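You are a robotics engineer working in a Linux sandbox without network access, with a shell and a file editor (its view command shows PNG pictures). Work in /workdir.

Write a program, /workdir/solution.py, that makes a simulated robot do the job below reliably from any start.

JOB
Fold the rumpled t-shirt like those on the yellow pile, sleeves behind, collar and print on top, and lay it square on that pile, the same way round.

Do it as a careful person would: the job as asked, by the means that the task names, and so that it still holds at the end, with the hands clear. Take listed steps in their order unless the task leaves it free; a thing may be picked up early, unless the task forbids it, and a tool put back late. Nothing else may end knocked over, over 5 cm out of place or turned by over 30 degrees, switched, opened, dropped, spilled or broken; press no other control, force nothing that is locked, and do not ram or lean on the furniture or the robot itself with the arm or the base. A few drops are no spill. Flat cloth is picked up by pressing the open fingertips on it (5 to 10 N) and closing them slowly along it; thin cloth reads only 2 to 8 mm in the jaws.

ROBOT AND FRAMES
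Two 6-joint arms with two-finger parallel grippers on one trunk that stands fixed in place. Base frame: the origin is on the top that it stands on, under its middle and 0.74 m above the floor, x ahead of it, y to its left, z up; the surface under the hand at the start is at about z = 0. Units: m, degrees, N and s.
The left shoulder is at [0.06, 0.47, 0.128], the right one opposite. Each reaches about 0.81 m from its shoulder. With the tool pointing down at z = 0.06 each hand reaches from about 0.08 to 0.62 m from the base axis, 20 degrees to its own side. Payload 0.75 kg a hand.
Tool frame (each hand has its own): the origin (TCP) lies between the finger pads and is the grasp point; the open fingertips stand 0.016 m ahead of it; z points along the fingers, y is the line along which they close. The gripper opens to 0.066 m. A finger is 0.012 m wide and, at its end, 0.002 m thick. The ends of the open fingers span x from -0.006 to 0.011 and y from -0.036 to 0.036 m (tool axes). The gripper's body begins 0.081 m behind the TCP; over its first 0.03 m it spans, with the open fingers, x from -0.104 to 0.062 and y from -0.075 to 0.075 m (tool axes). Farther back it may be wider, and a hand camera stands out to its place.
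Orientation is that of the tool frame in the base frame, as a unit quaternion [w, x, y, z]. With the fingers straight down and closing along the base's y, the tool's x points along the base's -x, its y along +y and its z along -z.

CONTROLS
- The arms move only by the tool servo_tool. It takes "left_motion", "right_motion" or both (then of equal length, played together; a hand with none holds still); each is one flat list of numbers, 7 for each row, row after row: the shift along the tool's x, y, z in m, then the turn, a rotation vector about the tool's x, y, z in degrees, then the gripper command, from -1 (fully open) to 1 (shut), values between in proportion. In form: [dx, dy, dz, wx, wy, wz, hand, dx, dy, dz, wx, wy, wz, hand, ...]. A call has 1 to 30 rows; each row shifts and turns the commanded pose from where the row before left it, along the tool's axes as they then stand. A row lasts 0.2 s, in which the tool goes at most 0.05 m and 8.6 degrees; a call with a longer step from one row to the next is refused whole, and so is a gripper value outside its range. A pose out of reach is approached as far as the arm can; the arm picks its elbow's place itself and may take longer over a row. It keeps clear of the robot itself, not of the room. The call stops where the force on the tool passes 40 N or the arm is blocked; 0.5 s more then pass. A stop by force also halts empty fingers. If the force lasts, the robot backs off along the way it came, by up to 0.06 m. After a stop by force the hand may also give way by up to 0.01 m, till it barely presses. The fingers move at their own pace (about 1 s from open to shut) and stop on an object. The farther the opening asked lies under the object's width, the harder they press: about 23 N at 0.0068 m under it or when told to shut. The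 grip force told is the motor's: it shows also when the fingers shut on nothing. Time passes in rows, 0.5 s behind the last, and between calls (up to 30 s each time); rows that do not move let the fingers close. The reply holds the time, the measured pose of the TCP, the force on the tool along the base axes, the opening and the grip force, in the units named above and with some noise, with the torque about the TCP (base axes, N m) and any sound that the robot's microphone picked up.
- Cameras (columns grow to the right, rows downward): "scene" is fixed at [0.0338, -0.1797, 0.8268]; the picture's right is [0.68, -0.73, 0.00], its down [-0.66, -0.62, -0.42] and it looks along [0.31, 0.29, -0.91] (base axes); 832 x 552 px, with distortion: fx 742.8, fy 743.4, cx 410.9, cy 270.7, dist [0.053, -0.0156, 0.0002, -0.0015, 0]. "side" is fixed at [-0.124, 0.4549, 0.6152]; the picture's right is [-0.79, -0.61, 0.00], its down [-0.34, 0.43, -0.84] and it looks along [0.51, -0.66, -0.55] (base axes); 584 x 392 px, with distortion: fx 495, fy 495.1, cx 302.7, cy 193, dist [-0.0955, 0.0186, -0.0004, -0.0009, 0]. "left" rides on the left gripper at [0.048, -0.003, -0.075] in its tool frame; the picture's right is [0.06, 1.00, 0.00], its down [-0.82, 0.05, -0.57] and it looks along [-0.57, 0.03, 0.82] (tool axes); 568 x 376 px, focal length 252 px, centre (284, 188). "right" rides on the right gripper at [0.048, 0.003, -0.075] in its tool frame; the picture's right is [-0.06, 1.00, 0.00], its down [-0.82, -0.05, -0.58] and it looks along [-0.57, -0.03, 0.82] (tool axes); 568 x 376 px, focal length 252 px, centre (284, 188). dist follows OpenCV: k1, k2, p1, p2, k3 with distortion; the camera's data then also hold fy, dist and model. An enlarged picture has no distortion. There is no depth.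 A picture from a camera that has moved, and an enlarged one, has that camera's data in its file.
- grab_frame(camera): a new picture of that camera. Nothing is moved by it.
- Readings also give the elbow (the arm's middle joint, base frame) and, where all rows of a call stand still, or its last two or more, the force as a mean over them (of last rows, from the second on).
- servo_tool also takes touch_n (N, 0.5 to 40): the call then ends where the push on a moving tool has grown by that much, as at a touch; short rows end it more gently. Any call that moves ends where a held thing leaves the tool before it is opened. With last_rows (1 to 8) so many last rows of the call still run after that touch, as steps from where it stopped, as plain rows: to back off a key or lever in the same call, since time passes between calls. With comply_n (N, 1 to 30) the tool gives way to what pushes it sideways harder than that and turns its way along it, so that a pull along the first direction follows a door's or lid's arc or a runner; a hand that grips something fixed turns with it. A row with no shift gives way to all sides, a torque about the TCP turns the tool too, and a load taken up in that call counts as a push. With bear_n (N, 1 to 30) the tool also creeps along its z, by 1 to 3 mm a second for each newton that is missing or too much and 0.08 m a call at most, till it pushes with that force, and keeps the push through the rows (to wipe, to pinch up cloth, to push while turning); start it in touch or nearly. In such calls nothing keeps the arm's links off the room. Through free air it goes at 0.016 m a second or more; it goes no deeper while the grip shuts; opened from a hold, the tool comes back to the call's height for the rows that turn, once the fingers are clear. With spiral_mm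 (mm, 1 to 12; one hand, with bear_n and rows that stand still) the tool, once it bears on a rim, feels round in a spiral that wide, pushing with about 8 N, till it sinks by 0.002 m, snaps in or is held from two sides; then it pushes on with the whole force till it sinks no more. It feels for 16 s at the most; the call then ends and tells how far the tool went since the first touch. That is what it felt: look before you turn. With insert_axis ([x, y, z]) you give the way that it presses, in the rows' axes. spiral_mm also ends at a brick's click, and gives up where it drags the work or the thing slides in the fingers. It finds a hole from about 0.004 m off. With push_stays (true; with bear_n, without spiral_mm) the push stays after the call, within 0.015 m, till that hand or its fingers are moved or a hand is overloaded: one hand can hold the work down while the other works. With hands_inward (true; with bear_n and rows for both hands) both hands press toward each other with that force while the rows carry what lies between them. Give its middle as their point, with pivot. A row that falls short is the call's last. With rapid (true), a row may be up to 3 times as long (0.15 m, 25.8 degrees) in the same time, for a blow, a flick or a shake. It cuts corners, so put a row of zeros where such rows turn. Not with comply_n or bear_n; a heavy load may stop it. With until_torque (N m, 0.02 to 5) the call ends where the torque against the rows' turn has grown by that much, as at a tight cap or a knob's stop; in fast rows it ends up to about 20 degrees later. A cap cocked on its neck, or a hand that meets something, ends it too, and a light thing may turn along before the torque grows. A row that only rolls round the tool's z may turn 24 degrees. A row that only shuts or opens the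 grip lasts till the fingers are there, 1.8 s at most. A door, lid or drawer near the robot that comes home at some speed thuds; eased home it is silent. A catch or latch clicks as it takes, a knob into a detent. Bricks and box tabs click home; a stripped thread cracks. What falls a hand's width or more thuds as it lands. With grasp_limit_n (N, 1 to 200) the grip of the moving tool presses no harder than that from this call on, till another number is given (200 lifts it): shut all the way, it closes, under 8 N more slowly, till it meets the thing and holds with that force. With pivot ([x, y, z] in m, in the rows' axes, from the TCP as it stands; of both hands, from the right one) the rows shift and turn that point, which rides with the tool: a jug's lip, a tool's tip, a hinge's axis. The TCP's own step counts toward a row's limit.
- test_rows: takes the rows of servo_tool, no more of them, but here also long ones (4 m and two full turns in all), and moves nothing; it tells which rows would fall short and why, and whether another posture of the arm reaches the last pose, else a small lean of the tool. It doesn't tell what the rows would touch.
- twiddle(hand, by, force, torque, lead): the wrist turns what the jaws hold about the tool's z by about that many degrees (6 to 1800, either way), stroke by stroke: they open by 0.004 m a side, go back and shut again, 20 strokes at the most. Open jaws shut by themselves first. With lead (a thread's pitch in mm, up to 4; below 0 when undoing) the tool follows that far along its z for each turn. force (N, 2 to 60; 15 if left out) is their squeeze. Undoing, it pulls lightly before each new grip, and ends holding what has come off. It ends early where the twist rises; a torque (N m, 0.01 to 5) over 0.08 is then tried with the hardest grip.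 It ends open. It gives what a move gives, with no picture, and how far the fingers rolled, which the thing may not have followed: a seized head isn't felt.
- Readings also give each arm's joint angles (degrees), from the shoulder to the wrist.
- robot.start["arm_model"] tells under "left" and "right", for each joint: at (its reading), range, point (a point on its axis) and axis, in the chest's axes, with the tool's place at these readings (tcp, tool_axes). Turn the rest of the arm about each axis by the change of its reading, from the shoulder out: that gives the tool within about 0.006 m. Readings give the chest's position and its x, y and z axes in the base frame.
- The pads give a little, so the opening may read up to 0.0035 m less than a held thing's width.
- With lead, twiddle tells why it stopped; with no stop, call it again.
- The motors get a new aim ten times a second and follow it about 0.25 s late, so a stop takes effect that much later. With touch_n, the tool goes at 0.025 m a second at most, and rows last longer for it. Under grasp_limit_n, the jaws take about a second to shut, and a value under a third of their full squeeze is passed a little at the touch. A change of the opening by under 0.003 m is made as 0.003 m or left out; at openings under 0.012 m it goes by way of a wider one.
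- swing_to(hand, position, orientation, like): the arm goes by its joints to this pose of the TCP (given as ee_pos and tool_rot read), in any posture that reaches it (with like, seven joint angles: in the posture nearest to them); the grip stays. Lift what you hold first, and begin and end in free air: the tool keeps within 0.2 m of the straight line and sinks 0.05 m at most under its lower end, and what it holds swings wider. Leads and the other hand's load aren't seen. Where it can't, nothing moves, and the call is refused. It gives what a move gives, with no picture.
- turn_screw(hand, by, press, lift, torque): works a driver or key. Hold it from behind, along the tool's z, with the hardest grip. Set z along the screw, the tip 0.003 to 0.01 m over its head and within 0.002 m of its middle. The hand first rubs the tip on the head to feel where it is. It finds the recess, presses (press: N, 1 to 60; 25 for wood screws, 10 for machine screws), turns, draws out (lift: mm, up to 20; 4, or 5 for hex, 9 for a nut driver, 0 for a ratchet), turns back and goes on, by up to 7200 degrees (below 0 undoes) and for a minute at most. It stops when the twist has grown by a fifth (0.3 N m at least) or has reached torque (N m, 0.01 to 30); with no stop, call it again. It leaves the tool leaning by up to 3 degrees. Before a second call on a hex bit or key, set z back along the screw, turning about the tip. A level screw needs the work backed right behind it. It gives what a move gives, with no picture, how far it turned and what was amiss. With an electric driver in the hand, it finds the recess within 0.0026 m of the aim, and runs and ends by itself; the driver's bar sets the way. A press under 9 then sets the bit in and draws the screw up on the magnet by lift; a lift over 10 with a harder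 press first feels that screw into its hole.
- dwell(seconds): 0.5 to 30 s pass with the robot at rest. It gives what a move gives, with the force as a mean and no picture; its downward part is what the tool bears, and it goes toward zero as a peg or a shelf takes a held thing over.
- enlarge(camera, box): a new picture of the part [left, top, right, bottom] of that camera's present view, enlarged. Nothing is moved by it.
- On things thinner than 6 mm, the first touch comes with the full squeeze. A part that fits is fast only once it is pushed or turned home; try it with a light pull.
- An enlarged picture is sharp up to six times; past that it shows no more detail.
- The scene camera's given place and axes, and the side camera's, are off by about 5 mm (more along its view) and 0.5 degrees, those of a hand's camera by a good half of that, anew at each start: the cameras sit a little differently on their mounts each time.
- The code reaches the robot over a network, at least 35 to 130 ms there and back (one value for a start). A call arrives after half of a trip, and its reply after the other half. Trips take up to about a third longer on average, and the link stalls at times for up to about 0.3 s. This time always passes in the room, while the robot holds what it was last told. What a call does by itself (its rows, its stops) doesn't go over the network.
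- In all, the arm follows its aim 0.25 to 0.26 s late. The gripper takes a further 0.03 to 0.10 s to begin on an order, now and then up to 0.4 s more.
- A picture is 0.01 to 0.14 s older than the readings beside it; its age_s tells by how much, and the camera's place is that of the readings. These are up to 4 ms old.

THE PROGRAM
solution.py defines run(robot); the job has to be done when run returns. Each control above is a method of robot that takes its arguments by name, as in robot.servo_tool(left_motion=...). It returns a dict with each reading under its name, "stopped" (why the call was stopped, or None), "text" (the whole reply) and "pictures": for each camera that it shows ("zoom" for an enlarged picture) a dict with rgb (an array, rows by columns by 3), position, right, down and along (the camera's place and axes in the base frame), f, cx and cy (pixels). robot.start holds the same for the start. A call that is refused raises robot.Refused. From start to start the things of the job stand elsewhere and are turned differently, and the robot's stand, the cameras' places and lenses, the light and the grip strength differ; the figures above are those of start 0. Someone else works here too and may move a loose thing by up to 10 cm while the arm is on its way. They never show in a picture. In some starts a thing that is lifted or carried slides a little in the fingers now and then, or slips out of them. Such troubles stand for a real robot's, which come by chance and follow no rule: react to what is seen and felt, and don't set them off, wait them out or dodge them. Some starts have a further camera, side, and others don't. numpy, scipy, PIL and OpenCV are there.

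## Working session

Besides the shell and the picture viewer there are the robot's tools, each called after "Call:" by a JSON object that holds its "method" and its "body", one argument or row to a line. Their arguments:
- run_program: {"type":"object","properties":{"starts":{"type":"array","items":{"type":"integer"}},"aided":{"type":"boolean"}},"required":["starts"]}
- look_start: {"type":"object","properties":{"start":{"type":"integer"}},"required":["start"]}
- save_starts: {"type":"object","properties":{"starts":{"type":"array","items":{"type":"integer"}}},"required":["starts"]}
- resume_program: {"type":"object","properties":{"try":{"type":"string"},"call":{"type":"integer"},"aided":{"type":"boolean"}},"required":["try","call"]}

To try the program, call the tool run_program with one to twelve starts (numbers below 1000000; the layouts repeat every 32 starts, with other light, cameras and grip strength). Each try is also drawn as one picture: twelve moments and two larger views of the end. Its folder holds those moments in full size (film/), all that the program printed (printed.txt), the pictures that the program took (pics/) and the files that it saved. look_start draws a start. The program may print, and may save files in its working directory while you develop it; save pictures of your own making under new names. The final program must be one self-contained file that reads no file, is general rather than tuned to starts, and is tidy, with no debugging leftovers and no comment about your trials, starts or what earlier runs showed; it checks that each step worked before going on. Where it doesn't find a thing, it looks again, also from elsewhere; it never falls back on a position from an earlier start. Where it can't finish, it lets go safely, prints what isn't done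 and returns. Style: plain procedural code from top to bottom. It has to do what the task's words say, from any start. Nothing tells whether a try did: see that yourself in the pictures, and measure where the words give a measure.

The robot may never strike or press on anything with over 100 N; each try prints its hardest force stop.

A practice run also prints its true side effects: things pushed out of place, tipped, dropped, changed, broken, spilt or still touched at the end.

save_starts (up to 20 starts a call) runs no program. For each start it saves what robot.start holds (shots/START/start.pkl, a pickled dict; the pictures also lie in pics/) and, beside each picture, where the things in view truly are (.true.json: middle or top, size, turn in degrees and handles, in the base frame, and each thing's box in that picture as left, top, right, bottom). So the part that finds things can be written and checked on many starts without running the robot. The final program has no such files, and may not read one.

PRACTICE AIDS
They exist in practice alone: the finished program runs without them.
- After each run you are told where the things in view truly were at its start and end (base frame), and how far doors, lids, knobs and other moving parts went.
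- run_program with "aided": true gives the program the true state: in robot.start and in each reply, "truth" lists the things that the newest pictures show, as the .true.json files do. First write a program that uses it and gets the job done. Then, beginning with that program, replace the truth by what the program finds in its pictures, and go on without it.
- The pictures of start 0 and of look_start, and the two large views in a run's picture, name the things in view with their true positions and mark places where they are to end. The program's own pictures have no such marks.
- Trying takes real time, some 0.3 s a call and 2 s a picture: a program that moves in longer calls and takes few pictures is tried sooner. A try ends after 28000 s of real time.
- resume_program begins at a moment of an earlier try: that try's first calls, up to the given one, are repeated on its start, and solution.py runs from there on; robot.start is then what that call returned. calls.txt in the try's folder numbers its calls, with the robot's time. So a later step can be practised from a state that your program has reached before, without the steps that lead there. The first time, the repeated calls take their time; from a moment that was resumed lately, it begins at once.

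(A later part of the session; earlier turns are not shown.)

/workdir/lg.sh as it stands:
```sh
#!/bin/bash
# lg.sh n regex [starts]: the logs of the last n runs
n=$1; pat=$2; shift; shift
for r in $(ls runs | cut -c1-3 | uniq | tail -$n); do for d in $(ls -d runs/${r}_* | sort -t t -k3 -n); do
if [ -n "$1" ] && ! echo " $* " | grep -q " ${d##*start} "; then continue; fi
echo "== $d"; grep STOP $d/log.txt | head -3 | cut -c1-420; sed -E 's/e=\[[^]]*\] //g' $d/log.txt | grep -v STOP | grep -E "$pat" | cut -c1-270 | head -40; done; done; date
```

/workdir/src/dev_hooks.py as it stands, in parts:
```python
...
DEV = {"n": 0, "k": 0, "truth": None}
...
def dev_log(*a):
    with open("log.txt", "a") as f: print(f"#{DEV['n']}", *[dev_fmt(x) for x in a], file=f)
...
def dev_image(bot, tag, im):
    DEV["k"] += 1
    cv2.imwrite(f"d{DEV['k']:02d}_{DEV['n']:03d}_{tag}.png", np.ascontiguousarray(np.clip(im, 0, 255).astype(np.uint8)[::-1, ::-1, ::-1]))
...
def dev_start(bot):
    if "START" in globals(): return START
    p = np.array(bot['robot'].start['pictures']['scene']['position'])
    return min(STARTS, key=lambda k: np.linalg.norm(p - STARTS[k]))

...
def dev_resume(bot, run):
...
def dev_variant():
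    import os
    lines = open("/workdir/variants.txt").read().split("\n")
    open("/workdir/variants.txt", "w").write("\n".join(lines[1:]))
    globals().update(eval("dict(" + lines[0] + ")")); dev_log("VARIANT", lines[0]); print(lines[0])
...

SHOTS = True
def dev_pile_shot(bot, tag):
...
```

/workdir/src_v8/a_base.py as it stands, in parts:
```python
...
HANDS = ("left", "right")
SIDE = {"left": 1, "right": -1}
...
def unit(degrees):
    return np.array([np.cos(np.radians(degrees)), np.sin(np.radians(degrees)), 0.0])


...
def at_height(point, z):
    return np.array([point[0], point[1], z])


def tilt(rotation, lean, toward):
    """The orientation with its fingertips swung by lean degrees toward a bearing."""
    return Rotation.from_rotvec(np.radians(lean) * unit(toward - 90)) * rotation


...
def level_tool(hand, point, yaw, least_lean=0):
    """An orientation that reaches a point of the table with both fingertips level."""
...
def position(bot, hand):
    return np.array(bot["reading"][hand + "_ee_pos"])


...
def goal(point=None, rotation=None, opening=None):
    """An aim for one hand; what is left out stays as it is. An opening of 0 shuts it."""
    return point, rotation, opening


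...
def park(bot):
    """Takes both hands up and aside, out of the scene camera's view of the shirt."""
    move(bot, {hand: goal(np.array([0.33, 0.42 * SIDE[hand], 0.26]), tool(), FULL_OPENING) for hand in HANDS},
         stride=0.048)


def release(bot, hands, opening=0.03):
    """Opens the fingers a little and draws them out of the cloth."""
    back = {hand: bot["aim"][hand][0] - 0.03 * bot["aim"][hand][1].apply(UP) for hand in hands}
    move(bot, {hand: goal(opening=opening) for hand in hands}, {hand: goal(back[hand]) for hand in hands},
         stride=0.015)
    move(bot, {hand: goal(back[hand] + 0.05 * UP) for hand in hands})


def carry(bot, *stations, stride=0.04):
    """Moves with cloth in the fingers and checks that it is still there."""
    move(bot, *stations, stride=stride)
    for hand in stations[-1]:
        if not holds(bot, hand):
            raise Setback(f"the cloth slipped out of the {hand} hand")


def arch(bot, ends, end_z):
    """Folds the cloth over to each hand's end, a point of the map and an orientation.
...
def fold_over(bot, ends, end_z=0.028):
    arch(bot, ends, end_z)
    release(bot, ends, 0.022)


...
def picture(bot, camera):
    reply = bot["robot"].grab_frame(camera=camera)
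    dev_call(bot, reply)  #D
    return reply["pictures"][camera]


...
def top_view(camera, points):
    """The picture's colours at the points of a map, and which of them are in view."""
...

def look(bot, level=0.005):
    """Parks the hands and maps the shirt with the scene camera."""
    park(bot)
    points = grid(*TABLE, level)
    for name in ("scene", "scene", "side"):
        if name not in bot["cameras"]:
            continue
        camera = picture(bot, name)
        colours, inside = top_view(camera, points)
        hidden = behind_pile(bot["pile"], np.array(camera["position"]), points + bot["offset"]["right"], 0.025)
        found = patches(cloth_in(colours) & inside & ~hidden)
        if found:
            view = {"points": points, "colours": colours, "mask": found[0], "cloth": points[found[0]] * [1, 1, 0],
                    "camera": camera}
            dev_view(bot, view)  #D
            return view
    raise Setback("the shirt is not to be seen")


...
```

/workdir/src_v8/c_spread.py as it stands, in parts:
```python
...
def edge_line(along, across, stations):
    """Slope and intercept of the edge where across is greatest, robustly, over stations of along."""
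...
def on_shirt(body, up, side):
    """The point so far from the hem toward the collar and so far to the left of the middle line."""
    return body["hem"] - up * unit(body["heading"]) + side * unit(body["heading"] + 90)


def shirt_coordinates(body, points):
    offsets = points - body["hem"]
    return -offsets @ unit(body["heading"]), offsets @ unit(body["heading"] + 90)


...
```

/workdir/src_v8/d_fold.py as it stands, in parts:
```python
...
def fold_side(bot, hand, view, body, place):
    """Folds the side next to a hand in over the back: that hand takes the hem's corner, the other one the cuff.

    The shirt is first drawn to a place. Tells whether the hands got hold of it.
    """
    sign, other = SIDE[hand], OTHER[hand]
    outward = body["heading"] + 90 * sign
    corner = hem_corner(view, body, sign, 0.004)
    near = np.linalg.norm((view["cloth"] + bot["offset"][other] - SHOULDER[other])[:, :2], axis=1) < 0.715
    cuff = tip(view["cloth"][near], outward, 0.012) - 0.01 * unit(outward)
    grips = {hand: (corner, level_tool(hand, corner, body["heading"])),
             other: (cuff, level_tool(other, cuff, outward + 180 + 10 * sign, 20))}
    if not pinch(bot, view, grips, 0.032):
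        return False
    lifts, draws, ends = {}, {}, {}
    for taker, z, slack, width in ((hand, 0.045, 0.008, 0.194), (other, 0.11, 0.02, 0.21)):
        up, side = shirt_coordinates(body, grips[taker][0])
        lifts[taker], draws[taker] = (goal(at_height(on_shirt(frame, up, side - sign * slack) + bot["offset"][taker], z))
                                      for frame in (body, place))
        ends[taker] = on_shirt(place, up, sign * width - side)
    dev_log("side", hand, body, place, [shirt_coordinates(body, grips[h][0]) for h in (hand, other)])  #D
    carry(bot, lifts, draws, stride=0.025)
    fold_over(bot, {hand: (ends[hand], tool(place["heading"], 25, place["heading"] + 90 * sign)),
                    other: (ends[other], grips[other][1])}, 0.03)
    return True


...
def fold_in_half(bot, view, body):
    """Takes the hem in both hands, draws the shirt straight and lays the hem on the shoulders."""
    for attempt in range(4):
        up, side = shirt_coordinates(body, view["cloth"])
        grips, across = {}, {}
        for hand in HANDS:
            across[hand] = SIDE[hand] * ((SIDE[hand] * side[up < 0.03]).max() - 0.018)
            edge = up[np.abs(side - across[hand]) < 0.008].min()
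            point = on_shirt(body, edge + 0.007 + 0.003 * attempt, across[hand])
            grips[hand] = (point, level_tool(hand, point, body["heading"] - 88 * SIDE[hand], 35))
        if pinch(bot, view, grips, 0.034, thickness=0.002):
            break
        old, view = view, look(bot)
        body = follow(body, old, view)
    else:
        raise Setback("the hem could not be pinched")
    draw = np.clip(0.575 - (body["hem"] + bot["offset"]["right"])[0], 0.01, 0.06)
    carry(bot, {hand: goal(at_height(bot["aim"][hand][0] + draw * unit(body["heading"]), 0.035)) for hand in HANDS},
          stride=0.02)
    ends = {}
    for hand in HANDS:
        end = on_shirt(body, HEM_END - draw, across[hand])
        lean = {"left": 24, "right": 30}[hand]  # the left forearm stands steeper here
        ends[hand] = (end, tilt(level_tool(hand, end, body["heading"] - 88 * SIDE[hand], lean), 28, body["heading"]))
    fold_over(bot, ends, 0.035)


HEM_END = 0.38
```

View /workdir/v/a.png

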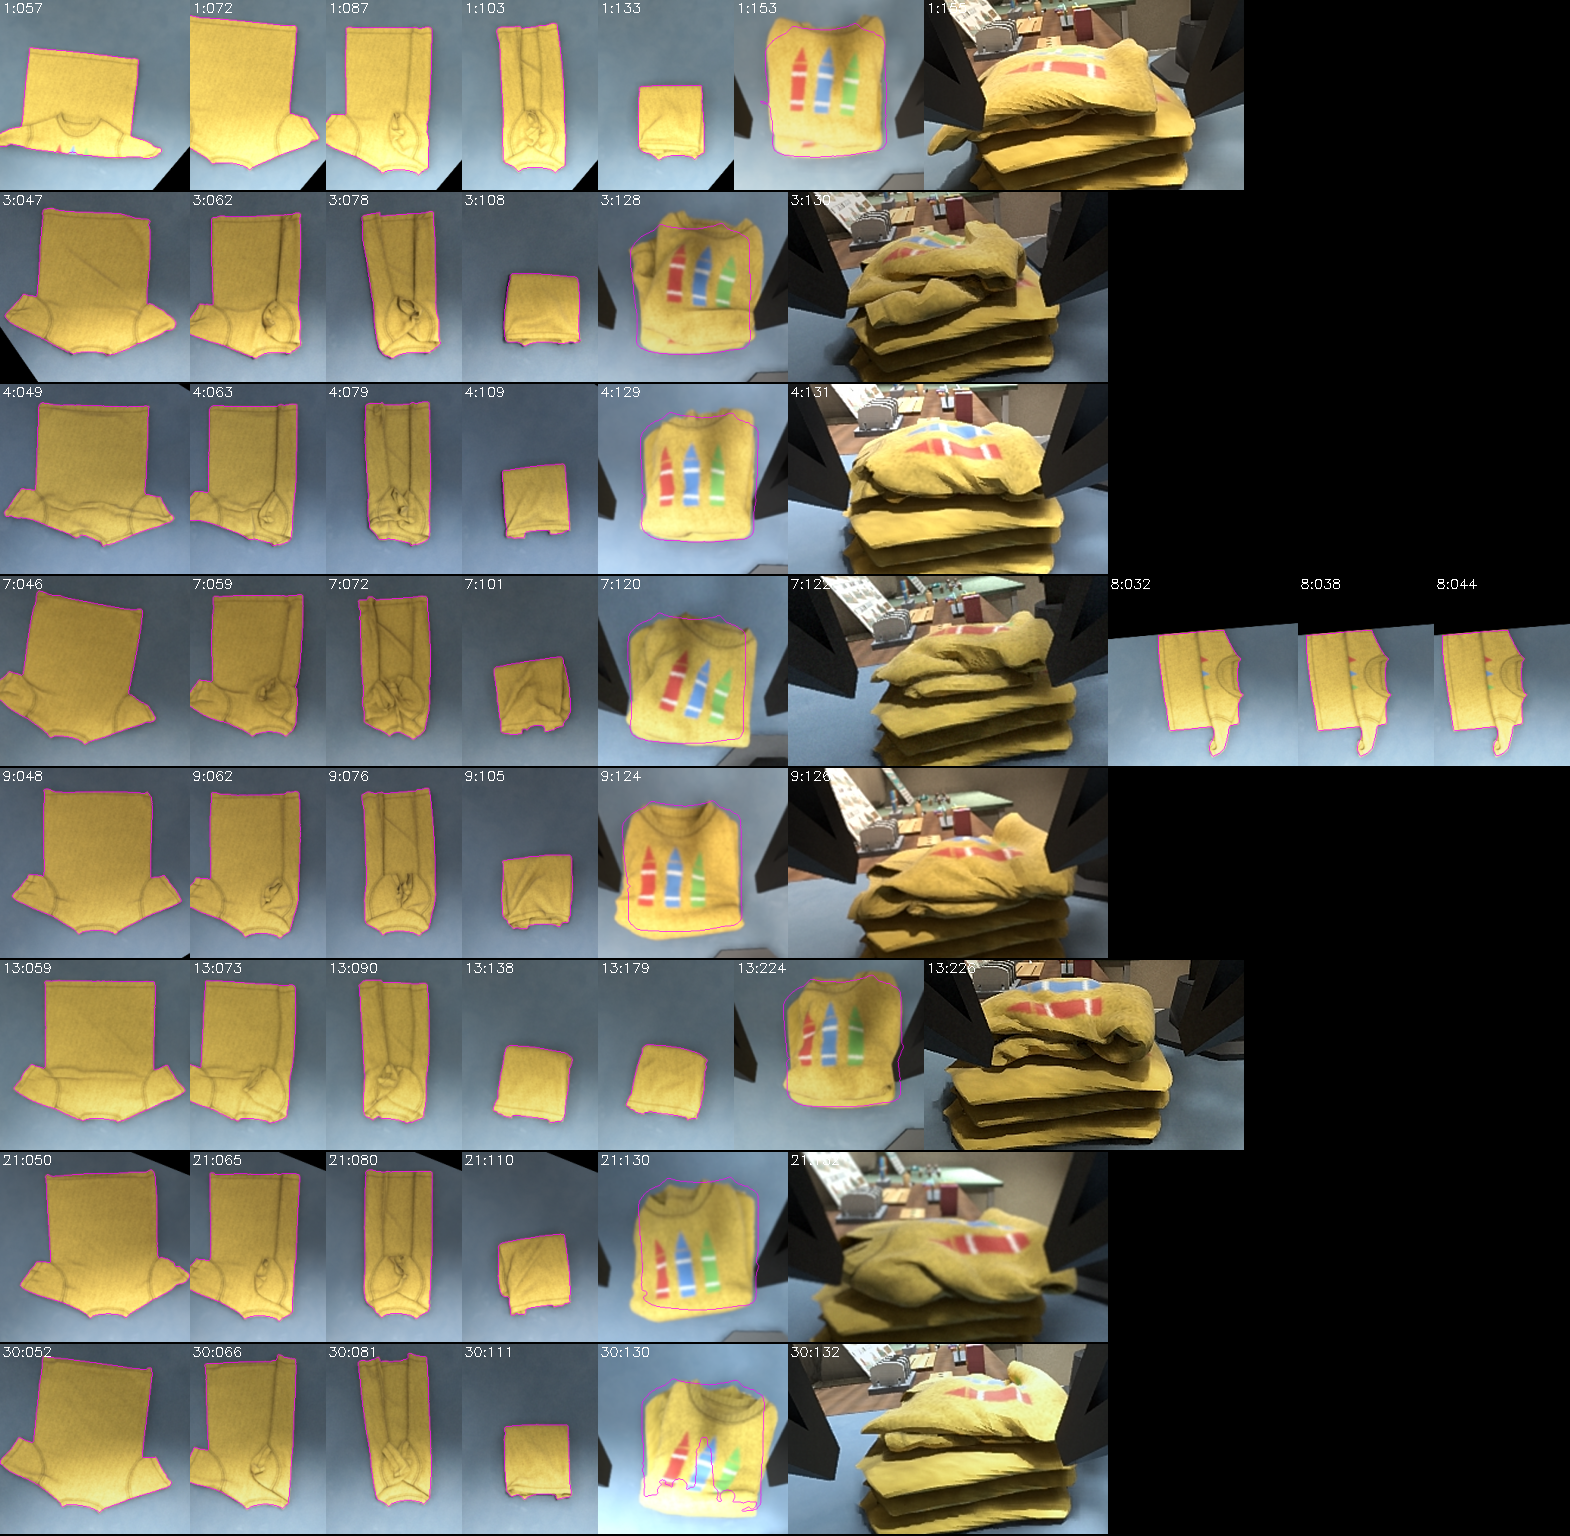

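```bash
cd /workdir; cat > half.py <<'E'
#!/usr/bin/env python3
import sys,glob,re,numpy as np
run=sys.argv[1]
if run=='last': run=sorted(glob.glob('runs/*'))[-1].split('/')[1][:3]
def lists(s): return [eval(x.replace(' ',',').replace(',,',',')) for x in re.findall(r'\[\[.*?\]\]|\[[^\[\]]*\]',s)]
for d in sorted([d for r in run.split(',') for d in glob.glob(f'runs/{r}_*')],key=lambda d:int(d.split('start')[1])):
    L=open(d+'/log.txt').read().split('\n')
    ip=[i for i,l in enumerate(L) if ' packet ' in l]
    if not ip: continue
    looks=[i for i,l in enumerate(L[:ip[0]]) if ' look ' in l]
    print('==',d)
    for i in looks[-2:]:
        l=L[i]; own=np.array(lists(l[l.index('own'):l.index('neck')])[0]); neck=np.array(lists(l[l.index('neck'):])[0])
        m=own[:2].mean(0); v=m-neck; h=own[0]-own[1]
        print('  hem',np.round(1000*own[:2,:2]).astype(int).tolist(),'neck',np.round(1000*neck[:2]).astype(int).tolist(),'axis %.0f'%np.degrees(np.arctan2(v[1],v[0])) if np.hypot(*v[:2])>.1 else 'hem-neck %s'%np.round(1000*v[:2]),'hemline %.0f'%(np.degrees(np.arctan2(h[1],h[0]))-90), l.split()[-1], l[l.index('err'):l.index('own')])
    for l in L[looks[-2] if len(looks)>1 else 0:ip[0]+1]:
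        if re.search('body now|folded|pinch|packet|half',l): print('   ',re.sub(r' F=\[.*?\]|miss=\[.*?\]|t=\S+','',l)[:210])
E
chmod +x half.py; ./half.py 078
```

```text
== runs/078_start1
  hem [[535, 32], [535, -22]] neck [167, -23] axis 4 hemline 0 0.0440 err {left=[0.014, -0.009, 0.0] right=[0.011, 0.0, 0.0]} 
  hem [[207, 13], [206, -48]] neck [199, -33] hem-neck [ 7. 16.] hemline -1 0.0400 err {left=[0.011, -0.011, 0.0] right=[0.011, -0.006, 0.0]} 
    #103 body now {hem=[0.5311, 0.0026, 0.0] heading=3.5732 width=0.2887 length=0.3877}
    #112 pinch  l: p=[0.5287, 0.0545, 0.0212]  Fz=8.1 gap=0.0022; r: p=[0.5398, -0.0639, 0.0178]  Fz=9.4 gap=0.003;
    #114 folded  l: p=[0.1972, 0.0361, 0.0418] e=[0.0058, -0.002, 0.0068] gap=0.0019; r: p=[0.2008, -0.0797, 0.0448] e=[0.0014, 0.0048, 0.0098] gap=0.0026;
    #133 packet {middle=[0.276, -0.015, 0.0] heading=0.0000 length=0.1960 width=0.1740} 0.0000
== runs/078_start3
  hem [[539, 61], [533, -53]] neck [177, -30] axis 5 hemline -3 0.0600 err {left=[0.002, 0.003, 0.0] right=[0.002, 0.014, 0.0]} 
  hem [[205, 47], [201, -82]] neck [206, -24] hem-neck [-3.  6.] hemline -2 0.0450 err {left=[-0.001, 0.008, 0.0] right=[0.0, 0.015, 0.0]} 
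    #78 body now {hem=[0.5407, -0.0094, 0.0] heading=5.5006 width=0.2849 length=0.3751}
    #87 pinch  l: p=[0.5304, 0.0778, 0.017]  Fz=10.2 gap=0.0021; r: p=[0.5377, -0.0672, 0.0216]  Fz=13.7 gap=0.0036;
    #89 folded  l: p=[0.1922, 0.0406, 0.0425] e=[0.0041, -0.0022, 0.0075] gap=0.0018; r: p=[0.2075, -0.1016, 0.0442] e=[0.0034, 0.004, 0.0092] gap=0.0033;
    #108 packet {middle=[0.289, -0.033, 0.0] heading=0.0000 length=0.1900 width=0.2020} -2.9923
== runs/078_start4
  hem [[536, 41], [539, -48]] neck [186, 0] axis -1 hemline 2 0.0540 err {left=[-0.005, 0.001, 0.0] right=[-0.004, 0.004, 0.0]} 
  hem [[190, 21], [203, -61]] neck [216, -13] hem-neck [-19.  -7.] hemline 9 0.0440 err {left=[-0.003, -0.001, 0.0] right=[-0.006, 0.003, 0.0]} 
    #79 body now {hem=[0.542, -0.0068, 0.0] heading=1.5679 width=0.2884 length=0.3693}
    #88 pinch  l: p=[0.5405, 0.0511, 0.0246]  Fz=7.6 gap=0.0034; r: p=[0.5373, -0.0716, 0.0179]  Fz=7.5 gap=0.0029;
    #90 folded  l: p=[0.202, 0.0441, 0.0408] e=[0.0056, -0.0024, 0.0058] gap=0.0031; r: p=[0.2001, -0.0808, 0.0463] e=[0.003, 0.0031, 0.0113] gap=0.0029;
    #109 packet {middle=[0.2903, -0.0164, 0.0] heading=4.8991 length=0.1867 width=0.1716} 6.9045
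== runs/078_start7
  hem [[546, 74], [546, -38]] neck [196, -3] axis 3 hemline 0 0.0400 err {left=[0.005, -0.001, 0.0] right=[0.004, 0.015, 0.0]} 
  hem [[190, 35], [200, -46]] neck [221, -31] hem-neck [-26.  26.] hemline 7 0.0420 err {left=[0.006, 0.006, 0.0] right=[0.011, 0.017, 0.0]} 
    #72 body now {hem=[0.5379, 0.0055, 0.0] heading=3.0606 width=0.2879 length=0.3699}
    #80 pinch  l: p=[0.5367, 0.0868, 0.0214]  Fz=8.2 gap=0.0034; r: p=[0.5575, -0.0533, 0.0317]  Fz=9.0 gap=0.0025;
    #82 folded  l: p=[0.1909, 0.0645, 0.0407] e=[0.0042, 0.0013, 0.0057] gap=0.0031; r: p=[0.2035, -0.0751, 0.0366] e=[0.0039, -0.0013, 0.0016] gap=0.0022;
    #101 packet {middle=[0.2817, -0.0107, 0.0] heading=7.3058 length=0.1919 width=0.1953} 8.8597
== runs/078_start9
  hem [[545, 43], [546, -50]] neck [179, -16] axis 2 hemline 1 0.0420 err {left=[0.015, 0.006, 0.0] right=[0.011, 0.01, 0.0]} 
  hem [[184, 17], [202, -64]] neck [200, -23] hem-neck [-7. -1.] hemline 13 0.0420 err {left=[0.015, 0.004, 0.0] right=[0.016, 0.014, 0.0]} 
    #76 body now {hem=[0.534, -0.004, 0.0] heading=3.0000 width=0.2840 length=0.3740}
    #84 pinch  l: p=[0.5435, 0.0665, 0.0233]  Fz=9.8 gap=0.003; r: p=[0.5596, -0.057, 0.0271]  Fz=12.2 gap=0.003;
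    #86 folded  l: p=[0.195, 0.0501, 0.0419] e=[0.0042, -0.0021, 0.0069] gap=0.0027; r: p=[0.2011, -0.08, 0.0427] e=[0.0016, 0.0051, 0.0077] gap=0.003;
    #105 packet {middle=[0.273, -0.02, 0.0] heading=0.0000 length=0.1940 width=0.1880} 5.7106
== runs/078_start13
  hem [[551, 37], [534, -48]] neck [186, 8] axis -2 hemline -11 0.0510 err {left=[0.007, -0.009, 0.0] right=[0.007, -0.013, 0.0]} 
  hem [[193, 54], [179, -65]] neck [217, -5] hem-neck [-31.  -1.] hemline -7 0.0440 err {left=[0.004, -0.005, 0.0] right=[0.002, -0.013, 0.0]} 
    #90 body now {hem=[0.542, 0.0029, 0.0] heading=-0.3237 width=0.2898 length=0.3717}
    #100 pinch  l: p=[0.5389, 0.0682, 0.0187]  Fz=10.3 gap=0.0027; r: p=[0.5278, -0.0839, 0.0087]  Fz=9.9 gap=0.0019;
    #109 pinch  r: p=[0.5255, -0.0804, 0.01]  Fz=9.7 gap=0.0019;
    #117 pinch  r: p=[0.5227, -0.0811, 0.0088]  Fz=8.2 gap=0.0053;
    #119 folded  l: p=[0.2009, 0.0682, 0.0414] e=[0.0035, -0.0027, 0.0064] gap=0.0025; r: p=[0.1965, -0.0819, 0.0455] e=[0.0019, 0.0033, 0.0105] gap=0.0048;
    #138 packet {middle=[0.273, -0.009, 0.0] heading=-8.1301 length=0.1935 width=0.1906} -8.1301
== runs/078_start21
  hem [[537, 28], [539, -55]] neck [169, -12] axis -0 hemline 1 0.0510 err {left=[-0.003, 0.011, 0.0] right=[-0.007, 0.01, 0.0]} 
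  hem [[167, 24], [192, -67]] neck [204, -15] hem-neck [-24.  -7.] hemline 15 0.0390 err {left=[-0.004, 0.003, 0.0] right=[-0.008, 0.0, 0.0]} 
    #80 body now {hem=[0.546, -0.0107, 0.0] heading=0.8297 width=0.2882 length=0.3800}
    #89 pinch  l: p=[0.5391, 0.0489, 0.0277]  Fz=8.6 gap=0.0035; r: p=[0.5315, -0.0923, 0.016]  Fz=9.5 gap=0.0038;
    #91 folded  l: p=[0.2024, 0.0539, 0.0433] e=[0.0043, -0.0006, 0.0083] gap=0.0032; r: p=[0.1974, -0.085, 0.0433] e=[0.0013, 0.0039, 0.0083] gap=0.0032;
    #110 packet {middle=[0.2757, -0.011, 0.0] heading=7.4314 length=0.1991 width=0.1906} 9.1107
== runs/078_start30
  hem [[540, 52], [549, -34]] neck [176, -33] axis 7 hemline 6 0.0360 err {left=[-0.013, -0.001, 0.0] right=[-0.017, 0.0, 0.0]} 
  hem [[191, 20], [180, -76]] neck [196, -34] hem-neck [-11.   6.] hemline -7 0.0380 err {left=[-0.014, -0.004, 0.0] right=[-0.017, 0.001, 0.0]} 
    #81 body now {hem=[0.5585, 0.0044, 0.0] heading=5.2870 width=0.2904 length=0.3886}
    #90 pinch  l: p=[0.5335, 0.0672, 0.0253]  Fz=9.7 gap=0.0032; r: p=[0.5437, -0.0647, 0.0236]  Fz=9.6 gap=0.0036;
    #92 folded  l: p=[0.1958, 0.041, 0.0431] e=[0.003, 0.0001, 0.0081] gap=0.0028; r: p=[0.2086, -0.0966, 0.0416] e=[0.0052, 0.0043, 0.0066] gap=0.0036;
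    #111 packet {middle=[0.2878, -0.0199, 0.0] heading=2.5638 length=0.2004 width=0.1737} 0.0026
```

```bash
cd /workdir; python3 - <<'E'
s=open('/workdir/src/dev_hooks.py').read()
s+='''
def dev_scene(bot, tag):
    if not SHOTS: return
    cam = picture(bot, "scene")
    x, y = np.meshgrid(np.arange(0.12, 0.64, 0.0013), np.arange(-0.16, 0.16, 0.0013), indexing="ij")
    dev_image(bot, "sc_" + tag, top_view(cam, np.stack([x, y, np.full_like(x, 0.02)], -1) - bot["offset"]["right"])[0])
    t = DEV["truth"]; mm = lambda p: np.round(1000 * np.array(p)).astype(int).tolist()
    dev_log("half", tag, "hem", mm(t["own_corners"][:2]), "neck", mm(t["neck"]), "hands", [mm(position(bot, h)) for h in HANDS], [bot["reading"][h + "_finger_gap"] for h in HANDS])
def dev_body(bot, run):
    l = [l for l in open(f"/workdir/runs/{run}_start{dev_start(bot)}/log.txt") if "body now" in l][-1]
    return {"hem": np.array(eval(re.search(r"hem=(\\[.*?\\])", l)[1])), **{k: float(re.search(k + r"=([-\\d.]+)", l)[1]) for k in ("heading", "width", "length")}}
'''
s=s.replace("SHOTS = True","SHOTS = False")
open('/workdir/src/dev_hooks.py','w').write(s)
s=open('/workdir/src/d_fold.py').read()
s=s.replace('''    draw = np.clip(''','''    dev_scene(bot, "pinched")  #D
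    draw = np.clip(''').replace('''    ends = {}
    for hand in HANDS:
        end = on_shirt(body, HEM_END''','''    dev_scene(bot, "drawn")  #D
    ends = {}
    for hand in HANDS:
        end = on_shirt(body, HEM_END''').replace('''    fold_over(bot, ends, 0.035)''','''    arch(bot, ends, 0.035)
    dev_scene(bot, "down")  #D
    release(bot, ends, 0.022)''')
open('/workdir/src/d_fold.py','w').write(s)
E
cat > src/exp17.txt <<'E'

SHOTS = True
def work(bot):
    dev_variant()
    dev_resume(bot, "078")
    view = look(bot)
    dev_scene(bot, "strip")
    fold_in_half(bot, view, dev_body(bot, "078"))
    park(bot)
    dev_scene(bot, "packet")
E
printf 'START=21\nSTART=30\n' > variants.txt; ./mk.sh exp17.txt
```

```text
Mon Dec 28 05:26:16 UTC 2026
```

Call:
{"method": "resume_program", "body": {
  "try": "078_start21",
  "call": 80,
  "aided": true
}}

```text
start 21: the program ran to its end; ended at 151 s after 21 calls; force stops 0; side effects: none; picture: runs/079_start21/film.png
truly, at the start (base frame, m): yellow t-shirt middle [0.274, 0.03, 0.023], its own corners (two of the hem, then the upper outer ends) [[0.365, 0.025, 0.002], [0.314, 0.101, 0.015], [0.245, 0.13, 0.011], [0.28, -0.077, 0.001]], the middle of its top edge [0.18, 0.092, 0.015], 24% lying open; folded yellow t-shirt middle [0.303, -0.365, 0.051], turned -90.0 degrees; folded yellow t-shirt middle [0.303, -0.371, 0.03], turned -89.0 degrees; folded white t-shirt middle [0.323, 0.457, 0.071], turned -91.0 degrees; folded yellow t-shirt middle [0.308, -0.366, 0.01], turned -91.0 degrees; folded white t-shirt middle [0.324, 0.454, 0.05], turned -90.0 degrees; folded white t-shirt middle [0.322, 0.449, 0.03], turned -89.0 degrees; folded white t-shirt middle [0.328, 0.455, 0.01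], turned -91.0 degrees
truly, at the end (base frame, m): yellow t-shirt middle [0.287, -0.009, 0.013], its own corners (two of the hem, then the upper outer ends) [[0.168, 0.015, 0.002], [0.193, -0.066, 0.006], [0.292, -0.028, 0.01], [0.27, -0.015, 0.02]], the middle of its top edge [0.203, -0.014, 0.002], 29% lying open; folded white t-shirt middle [0.323, 0.457, 0.071], turned -91.0 degrees; folded white t-shirt middle [0.324, 0.454, 0.05], turned -90.0 degrees; folded yellow t-shirt middle [0.303, -0.365, 0.051], turned -90.0 degrees; folded white t-shirt middle [0.322, 0.449, 0.03], turned -89.0 degrees; folded yellow t-shirt middle [0.303, -0.371, 0.03], turned -89.0 degrees; folded white t-shirt middle [0.328, 0.455, 0.01], turned -91.0 degrees; folded yellow t-shirt middle [0.308, -0.366, 0.01], turned -91.0 degrees; caddy cross wall middle [0.455, -0.763, 0.037], turned 0.0 degrees; marker plate middle [0.335, -0.79, 0.008], turned -90.0 degrees
START=21
```

Call:
{"method": "resume_program", "body": {
  "try": "078_start30",
  "call": 81,
  "aided": true
}}

```text
start 30: the program ran to its end; ended at 162 s after 21 calls; force stops 0; side effects: none; picture: runs/080_start30/film.png
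truly, at the start (base frame, m): yellow t-shirt middle [0.333, 0.052, 0.023], its own corners (two of the hem, then the upper outer ends) [[0.423, 0.056, 0.002], [0.365, 0.126, 0.015], [0.293, 0.149, 0.011], [0.349, -0.054, 0.001]], the middle of its top edge [0.233, 0.104, 0.015], 24% lying open; folded yellow t-shirt middle [0.303, -0.315, 0.051], turned -90.0 degrees; folded yellow t-shirt middle [0.303, -0.321, 0.03], turned -89.0 degrees; folded white t-shirt middle [0.323, 0.507, 0.071], turned -91.0 degrees; folded yellow t-shirt middle [0.308, -0.316, 0.01], turned -91.0 degrees; folded white t-shirt middle [0.324, 0.504, 0.05], turned -90.0 degrees; folded white t-shirt middle [0.322, 0.499, 0.03], turned -89.0 degrees; folded white t-shirt middle [0.328, 0.505, 0.01], turned -91.0 degrees
truly, at the end (base frame, m): yellow t-shirt middle [0.288, -0.018, 0.013], its own corners (two of the hem, then the upper outer ends) [[0.185, 0.02, 0.005], [0.179, -0.071, 0.004], [0.285, -0.039, 0.02], [0.252, -0.012, 0.022]], the middle of its top edge [0.199, -0.032, 0.002], 27% lying open; folded white t-shirt middle [0.323, 0.507, 0.071], turned -91.0 degrees; folded white t-shirt middle [0.324, 0.504, 0.05], turned -90.0 degrees; folded yellow t-shirt middle [0.303, -0.315, 0.051], turned -90.0 degrees; folded white t-shirt middle [0.322, 0.499, 0.03], turned -89.0 degrees; folded yellow t-shirt middle [0.303, -0.321, 0.03], turned -89.0 degrees; folded white t-shirt middle [0.328, 0.505, 0.01], turned -91.0 degrees; folded yellow t-shirt middle [0.308, -0.316, 0.01], turned -91.0 degrees; caddy cross wall middle [0.455, -0.713, 0.037], turned 0.0 degrees; marker plate middle [0.335, -0.74, 0.008], turned -90.0 degrees; caddy cross wall middle [0.455, -0.751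, 0.037], turned 0.0 degrees; pink memo block middle [0.245, -0.78, 0.039], turned -90.0 degrees; cross wall holder middle [0.455, -0.77, 0.008], turned -90.0 degrees
START=30
```

```bash
cd /workdir; ./lg.sh 2 'VARIANT|half|match|Setback|Error'; ./multi.py last2 'sc_' 400
```

```text
== runs/079_start21
#0 VARIANT START=21
#3 half strip hem [[537 28 17] [539 -55 18]] neck [169 -12 2] hands [[332 420 256] [327 -422 252]] [0.0659 0.0659]
#5 match left [0.5451, 0.0564] shift [-0.002, -0.016] total [-0.005, -0.005] score 0.9742
#6 match right [0.5411, -0.084] shift [-0.002, -0.02] total [-0.009, -0.01] score 0.9907
#13 half pinched hem [[543 23 18] [552 -57 15]] neck [184 -8 2] hands [[539 51 28] [531 -88 16]] [0.0032 0.0032]
#15 half drawn hem [[569 21 29] [578 -60 40]] neck [214 -9 2] hands [[572 53 37] [565 -93 39]] [0.0029 0.0032]
#17 half down hem [[175 12 34] [205 -67 33]] neck [204 -14 2] hands [[202 52 42] [198 -86 46]] [0.0029 0.0029]
#21 half packet hem [[168 15 2] [193 -66 6]] neck [203 -14 2] hands [[328 422 259] [324 -422 258]] [0.0656 0.0659]
== runs/080_start30
#0 VARIANT START=30
#3 half strip hem [[540 52 15] [549 -34 24]] neck [176 -33 2] hands [[333 420 256] [329 -423 251]] [0.0660 0.0660]
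#5 match left [0.5497, 0.0766] shift [-0.002, -0.006] total [-0.015, -0.007] score 0.9468
#6 match right [0.5617, -0.0703] shift [0.002, 0.002] total [-0.015, 0.002] score 0.9098
#13 half pinched hem [[547 51 17] [559 -41 23]] neck [185 -34 2] hands [[534 68 26] [545 -65 24]] [0.0032 0.0036]
#15 half drawn hem [[573 54 26] [585 -38 40]] neck [211 -32 2] hands [[560 73 34] [574 -64 38]] [0.0032 0.0036]
#17 half down hem [[195 19 24] [184 -67 34]] neck [199 -32 2] hands [[197 42 37] [208 -96 43]] [0.0030 0.0034]
#21 half packet hem [[185 20 5] [179 -71 4]] neck [199 -32 2] hands [[326 418 258] [325 -420 259]] [0.0654 0.0660]
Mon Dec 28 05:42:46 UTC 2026
```

View /workdir/v/a.png

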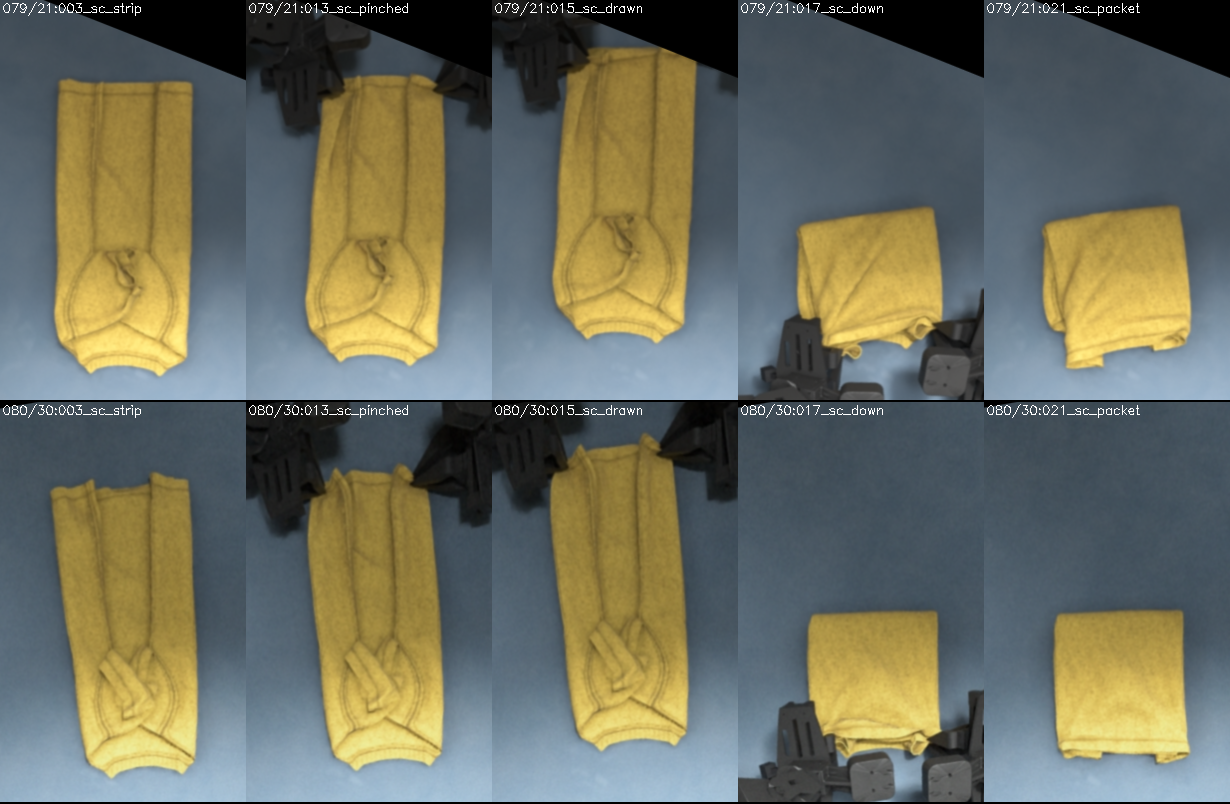

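```bash
cd /workdir; python3 - <<'E'
s=open('/workdir/src/a_base.py').read()
s=s.replace('''def look(bot, level=0.005):
    """Parks the hands and maps the shirt with the scene camera."""
    park(bot)
    points''','''def look(bot, level=0.005):
    park(bot)
    return scan(bot, level)


def scan(bot, level):
    """Maps the shirt with a fixed camera, taking it to lie at that height."""
    points''')
open('/workdir/src/a_base.py','w').write(s)
s=open('/workdir/src/d_fold.py').read()
a=s.index('    ends = {}\n    for hand in HANDS:\n        end = on_shirt(body, HEM_END')
s=s[:a]+'''    strip = strip_frame(scan(bot, 0.012), body)
    span = (bot["aim"]["left"][0] - bot["aim"]["right"][0]) @ unit(strip["heading"] + 90)
    dev_log("half frame", strip, span)  #D

    def ends(short, slant):
        """Where the grips are while the hem is still so short of the shoulders, allowing for a slant of the fold."""
        aims = {}
        for hand, lean in (("left", 24), ("right", 30)):  # the left forearm stands steeper here
            across = SIDE[hand] * span / 2
            end = on_shirt(strip, -HEM_SHORT - short + GAIN * slant * across, across)
            aims[hand] = (end, tilt(level_tool(hand, end, strip["heading"] - 88 * SIDE[hand], lean), 28, strip["heading"]))
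        return aims

    arch(bot, ends(0.045, 0), 0.08)
    dev_scene(bot, "near")  #D
    up, side = shirt_coordinates(strip, scan(bot, 0.03)["cloth"])
    slant, fold = edge_line(side, -up, np.arange(-0.06, 0.061, 0.01))
    dev_log("half slant", np.degrees(slant), fold)  #D
    carry(bot, {hand: goal(at_height(end + bot["offset"][hand], 0.035), rotation)
                for hand, (end, rotation) in ends(0, np.clip(slant, -0.2, 0.2)).items()}, stride=0.02)
    dev_scene(bot, "down")  #D
    release(bot, HANDS, 0.022)


def strip_frame(view, body):
    """The frame of the shirt with its sides folded in, measured from the tips of its collar."""
    up, side = shirt_coordinates(body, view["cloth"])
    end = up[np.abs(side) < 0.08].max()
    stations = end - np.arange(0.04, 0.29, 0.01)
    slope, middle = np.subtract(edge_line(up, side, stations), edge_line(up, -side, stations)) / 2
    return {"hem": on_shirt(body, end, middle + slope * end), "heading": body["heading"] - np.degrees(np.arctan(slope))}


HEM_SHORT, GAIN = 0.003, 2.0
'''
open('/workdir/src/d_fold.py','w').write(s)
E
cat >> src/exp17.txt <<'E'
    up, side = shirt_coordinates({"hem": np.zeros(3), "heading": 0}, scan(bot, 0.015)["cloth"])
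    dev_log("half result", np.degrees(edge_line(side, -up, side.mean() + np.arange(-0.06, 0.061, 0.01))[0]), np.ptp(up), np.ptp(side))
E
printf 'START=21\nSTART=30\n' > variants.txt; ./mk.sh exp17.txt
```

```text
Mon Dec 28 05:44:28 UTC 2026
```

Call:
{"method": "resume_program", "body": {
  "try": "078_start21",
  "call": 80,
  "aided": true
}}

```text
start 21: the program ran to its end; ended at 153 s after 27 calls; force stops 0; side effects: none; picture: runs/081_start21/film.png
truly, at the start (base frame, m): yellow t-shirt middle [0.274, 0.03, 0.023], its own corners (two of the hem, then the upper outer ends) [[0.365, 0.025, 0.002], [0.314, 0.101, 0.015], [0.245, 0.13, 0.011], [0.28, -0.077, 0.001]], the middle of its top edge [0.18, 0.092, 0.015], 24% lying open; folded yellow t-shirt middle [0.303, -0.365, 0.051], turned -90.0 degrees; folded yellow t-shirt middle [0.303, -0.371, 0.03], turned -89.0 degrees; folded white t-shirt middle [0.323, 0.457, 0.071], turned -91.0 degrees; folded yellow t-shirt middle [0.308, -0.366, 0.01], turned -91.0 degrees; folded white t-shirt middle [0.324, 0.454, 0.05], turned -90.0 degrees; folded white t-shirt middle [0.322, 0.449, 0.03], turned -89.0 degrees; folded white t-shirt middle [0.328, 0.455, 0.01], turned -91.0 degrees
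truly, at the end (base frame, m): yellow t-shirt middle [0.293, -0.005, 0.013], its own corners (two of the hem, then the upper outer ends) [[0.185, 0.041, 0.002], [0.18, -0.044, 0.002], [0.301, -0.028, 0.011], [0.281, -0.012, 0.023]], the middle of its top edge [0.211, -0.007, 0.002], 29% lying open; folded white t-shirt middle [0.323, 0.457, 0.071], turned -91.0 degrees; folded white t-shirt middle [0.324, 0.454, 0.05], turned -90.0 degrees; folded yellow t-shirt middle [0.303, -0.365, 0.051], turned -90.0 degrees; folded white t-shirt middle [0.322, 0.449, 0.03], turned -89.0 degrees; folded yellow t-shirt middle [0.303, -0.371, 0.03], turned -89.0 degrees; folded white t-shirt middle [0.328, 0.455, 0.01], turned -91.0 degrees; folded yellow t-shirt middle [0.308, -0.366, 0.01], turned -91.0 degrees; caddy cross wall middle [0.455, -0.763, 0.037], turned 0.0 degrees; marker plate middle [0.335, -0.79, 0.008], turned -90.0 degrees
START=21
```

Call:
{"method": "resume_program", "body": {
  "try": "078_start30",
  "call": 81,
  "aided": true
}}

```text
start 30: the program ran to its end; ended at 163 s after 25 calls; force stops 0; side effects: none; picture: runs/082_start30/film.png
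truly, at the start (base frame, m): yellow t-shirt middle [0.333, 0.052, 0.023], its own corners (two of the hem, then the upper outer ends) [[0.423, 0.056, 0.002], [0.365, 0.126, 0.015], [0.293, 0.149, 0.011], [0.349, -0.054, 0.001]], the middle of its top edge [0.233, 0.104, 0.015], 24% lying open; folded yellow t-shirt middle [0.303, -0.315, 0.051], turned -90.0 degrees; folded yellow t-shirt middle [0.303, -0.321, 0.03], turned -89.0 degrees; folded white t-shirt middle [0.323, 0.507, 0.071], turned -91.0 degrees; folded yellow t-shirt middle [0.308, -0.316, 0.01], turned -91.0 degrees; folded white t-shirt middle [0.324, 0.504, 0.05], turned -90.0 degrees; folded white t-shirt middle [0.322, 0.499, 0.03], turned -89.0 degrees; folded white t-shirt middle [0.328, 0.505, 0.01], turned -91.0 degrees
truly, at the end (base frame, m): yellow t-shirt middle [0.284, -0.018, 0.013], its own corners (two of the hem, then the upper outer ends) [[0.178, -0.003, 0.004], [0.18, -0.07, 0.003], [0.282, -0.04, 0.021], [0.248, -0.017, 0.024]], the middle of its top edge [0.197, -0.041, 0.002], 27% lying open; folded white t-shirt middle [0.323, 0.507, 0.071], turned -91.0 degrees; folded white t-shirt middle [0.324, 0.504, 0.05], turned -90.0 degrees; folded yellow t-shirt middle [0.303, -0.315, 0.051], turned -90.0 degrees; folded white t-shirt middle [0.322, 0.499, 0.03], turned -89.0 degrees; folded yellow t-shirt middle [0.303, -0.321, 0.03], turned -89.0 degrees; folded white t-shirt middle [0.328, 0.505, 0.01], turned -91.0 degrees; folded yellow t-shirt middle [0.308, -0.316, 0.01], turned -91.0 degrees; caddy cross wall middle [0.455, -0.713, 0.037], turned 0.0 degrees; marker plate middle [0.335, -0.74, 0.008], turned -90.0 degrees; caddy cross wall middle [0.455, -0.751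, 0.037], turned 0.0 degrees; pink memo block middle [0.245, -0.78, 0.039], turned -90.0 degrees; cross wall holder middle [0.455, -0.77, 0.008], turned -90.0 degrees
START=30
```

```bash
cd /workdir; ./lg.sh 2 'VARIANT|half|Setback|Error'; ./multi.py last2 'sc_(dr|n|do|pa)' 330
```

```text
== runs/081_start21
#0 VARIANT START=21
#3 half strip hem [[537 28 17] [539 -55 18]] neck [169 -12 2] hands [[332 420 256] [327 -422 252]] [0.0659 0.0659]
#14 half pinched hem [[541 20 18] [553 -61 16]] neck [184 -8 2] hands [[539 49 28] [531 -89 16]] [0.0032 0.0035]
#16 half drawn hem [[565 22 28] [578 -62 41]] neck [214 -7 2] hands [[572 53 36] [563 -93 38]] [0.0029 0.0035]
#17 half frame {hem=[0.2032, -0.0005, 0.0] heading=-3.6194} 0.1468
#19 half near hem [[230 35 80] [244 -61 79]] neck [214 -7 2] hands [[254 73 86] [239 -75 90]] [0.0029 0.0032]
#20 half slant -6.5062 0.1873
#22 half down hem [[198 37 34] [186 -55 25]] neck [211 -7 2] hands [[227 73 42] [178 -68 43]] [0.0029 0.0032]
#26 half packet hem [[185 41 2] [180 -44 2]] neck [211 -7 2] hands [[327 420 259] [325 -419 259]] [0.0656 0.0656]
#27 half result 2.2918 0.2000 0.1840
== runs/082_start30
#0 VARIANT START=30
#3 half strip hem [[540 52 15] [549 -34 24]] neck [176 -33 2] hands [[333 420 256] [329 -423 251]] [0.0660 0.0660]
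#12 half pinched hem [[537 48 22] [556 -43 24]] neck [183 -34 2] hands [[534 68 25] [544 -66 24]] [0.0028 0.0036]
#14 half drawn hem [[563 50 28] [582 -40 40]] neck [208 -36 2] hands [[559 73 34] [572 -64 37]] [0.0028 0.0036]
#15 half frame {hem=[0.2052, -0.0316, 0.0] heading=5.5225} 0.1395
#17 half near hem [[243 9 78] [226 -64 81]] neck [209 -36 2] hands [[235 42 86] [248 -93 86]] [0.0028 0.0036]
#18 half slant 3.6130 0.1952
#20 half down hem [[193 0 33] [188 -65 34]] neck [197 -41 2] hands [[183 33 39] [211 -94 43]] [0.0028 0.0036]
#24 half packet hem [[178 -3 4] [180 -70 3]] neck [197 -41 2] hands [[326 421 258] [325 -420 258]] [0.0660 0.0660]
#25 half result -7.0187 0.2040 0.1820
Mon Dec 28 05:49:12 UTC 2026
```

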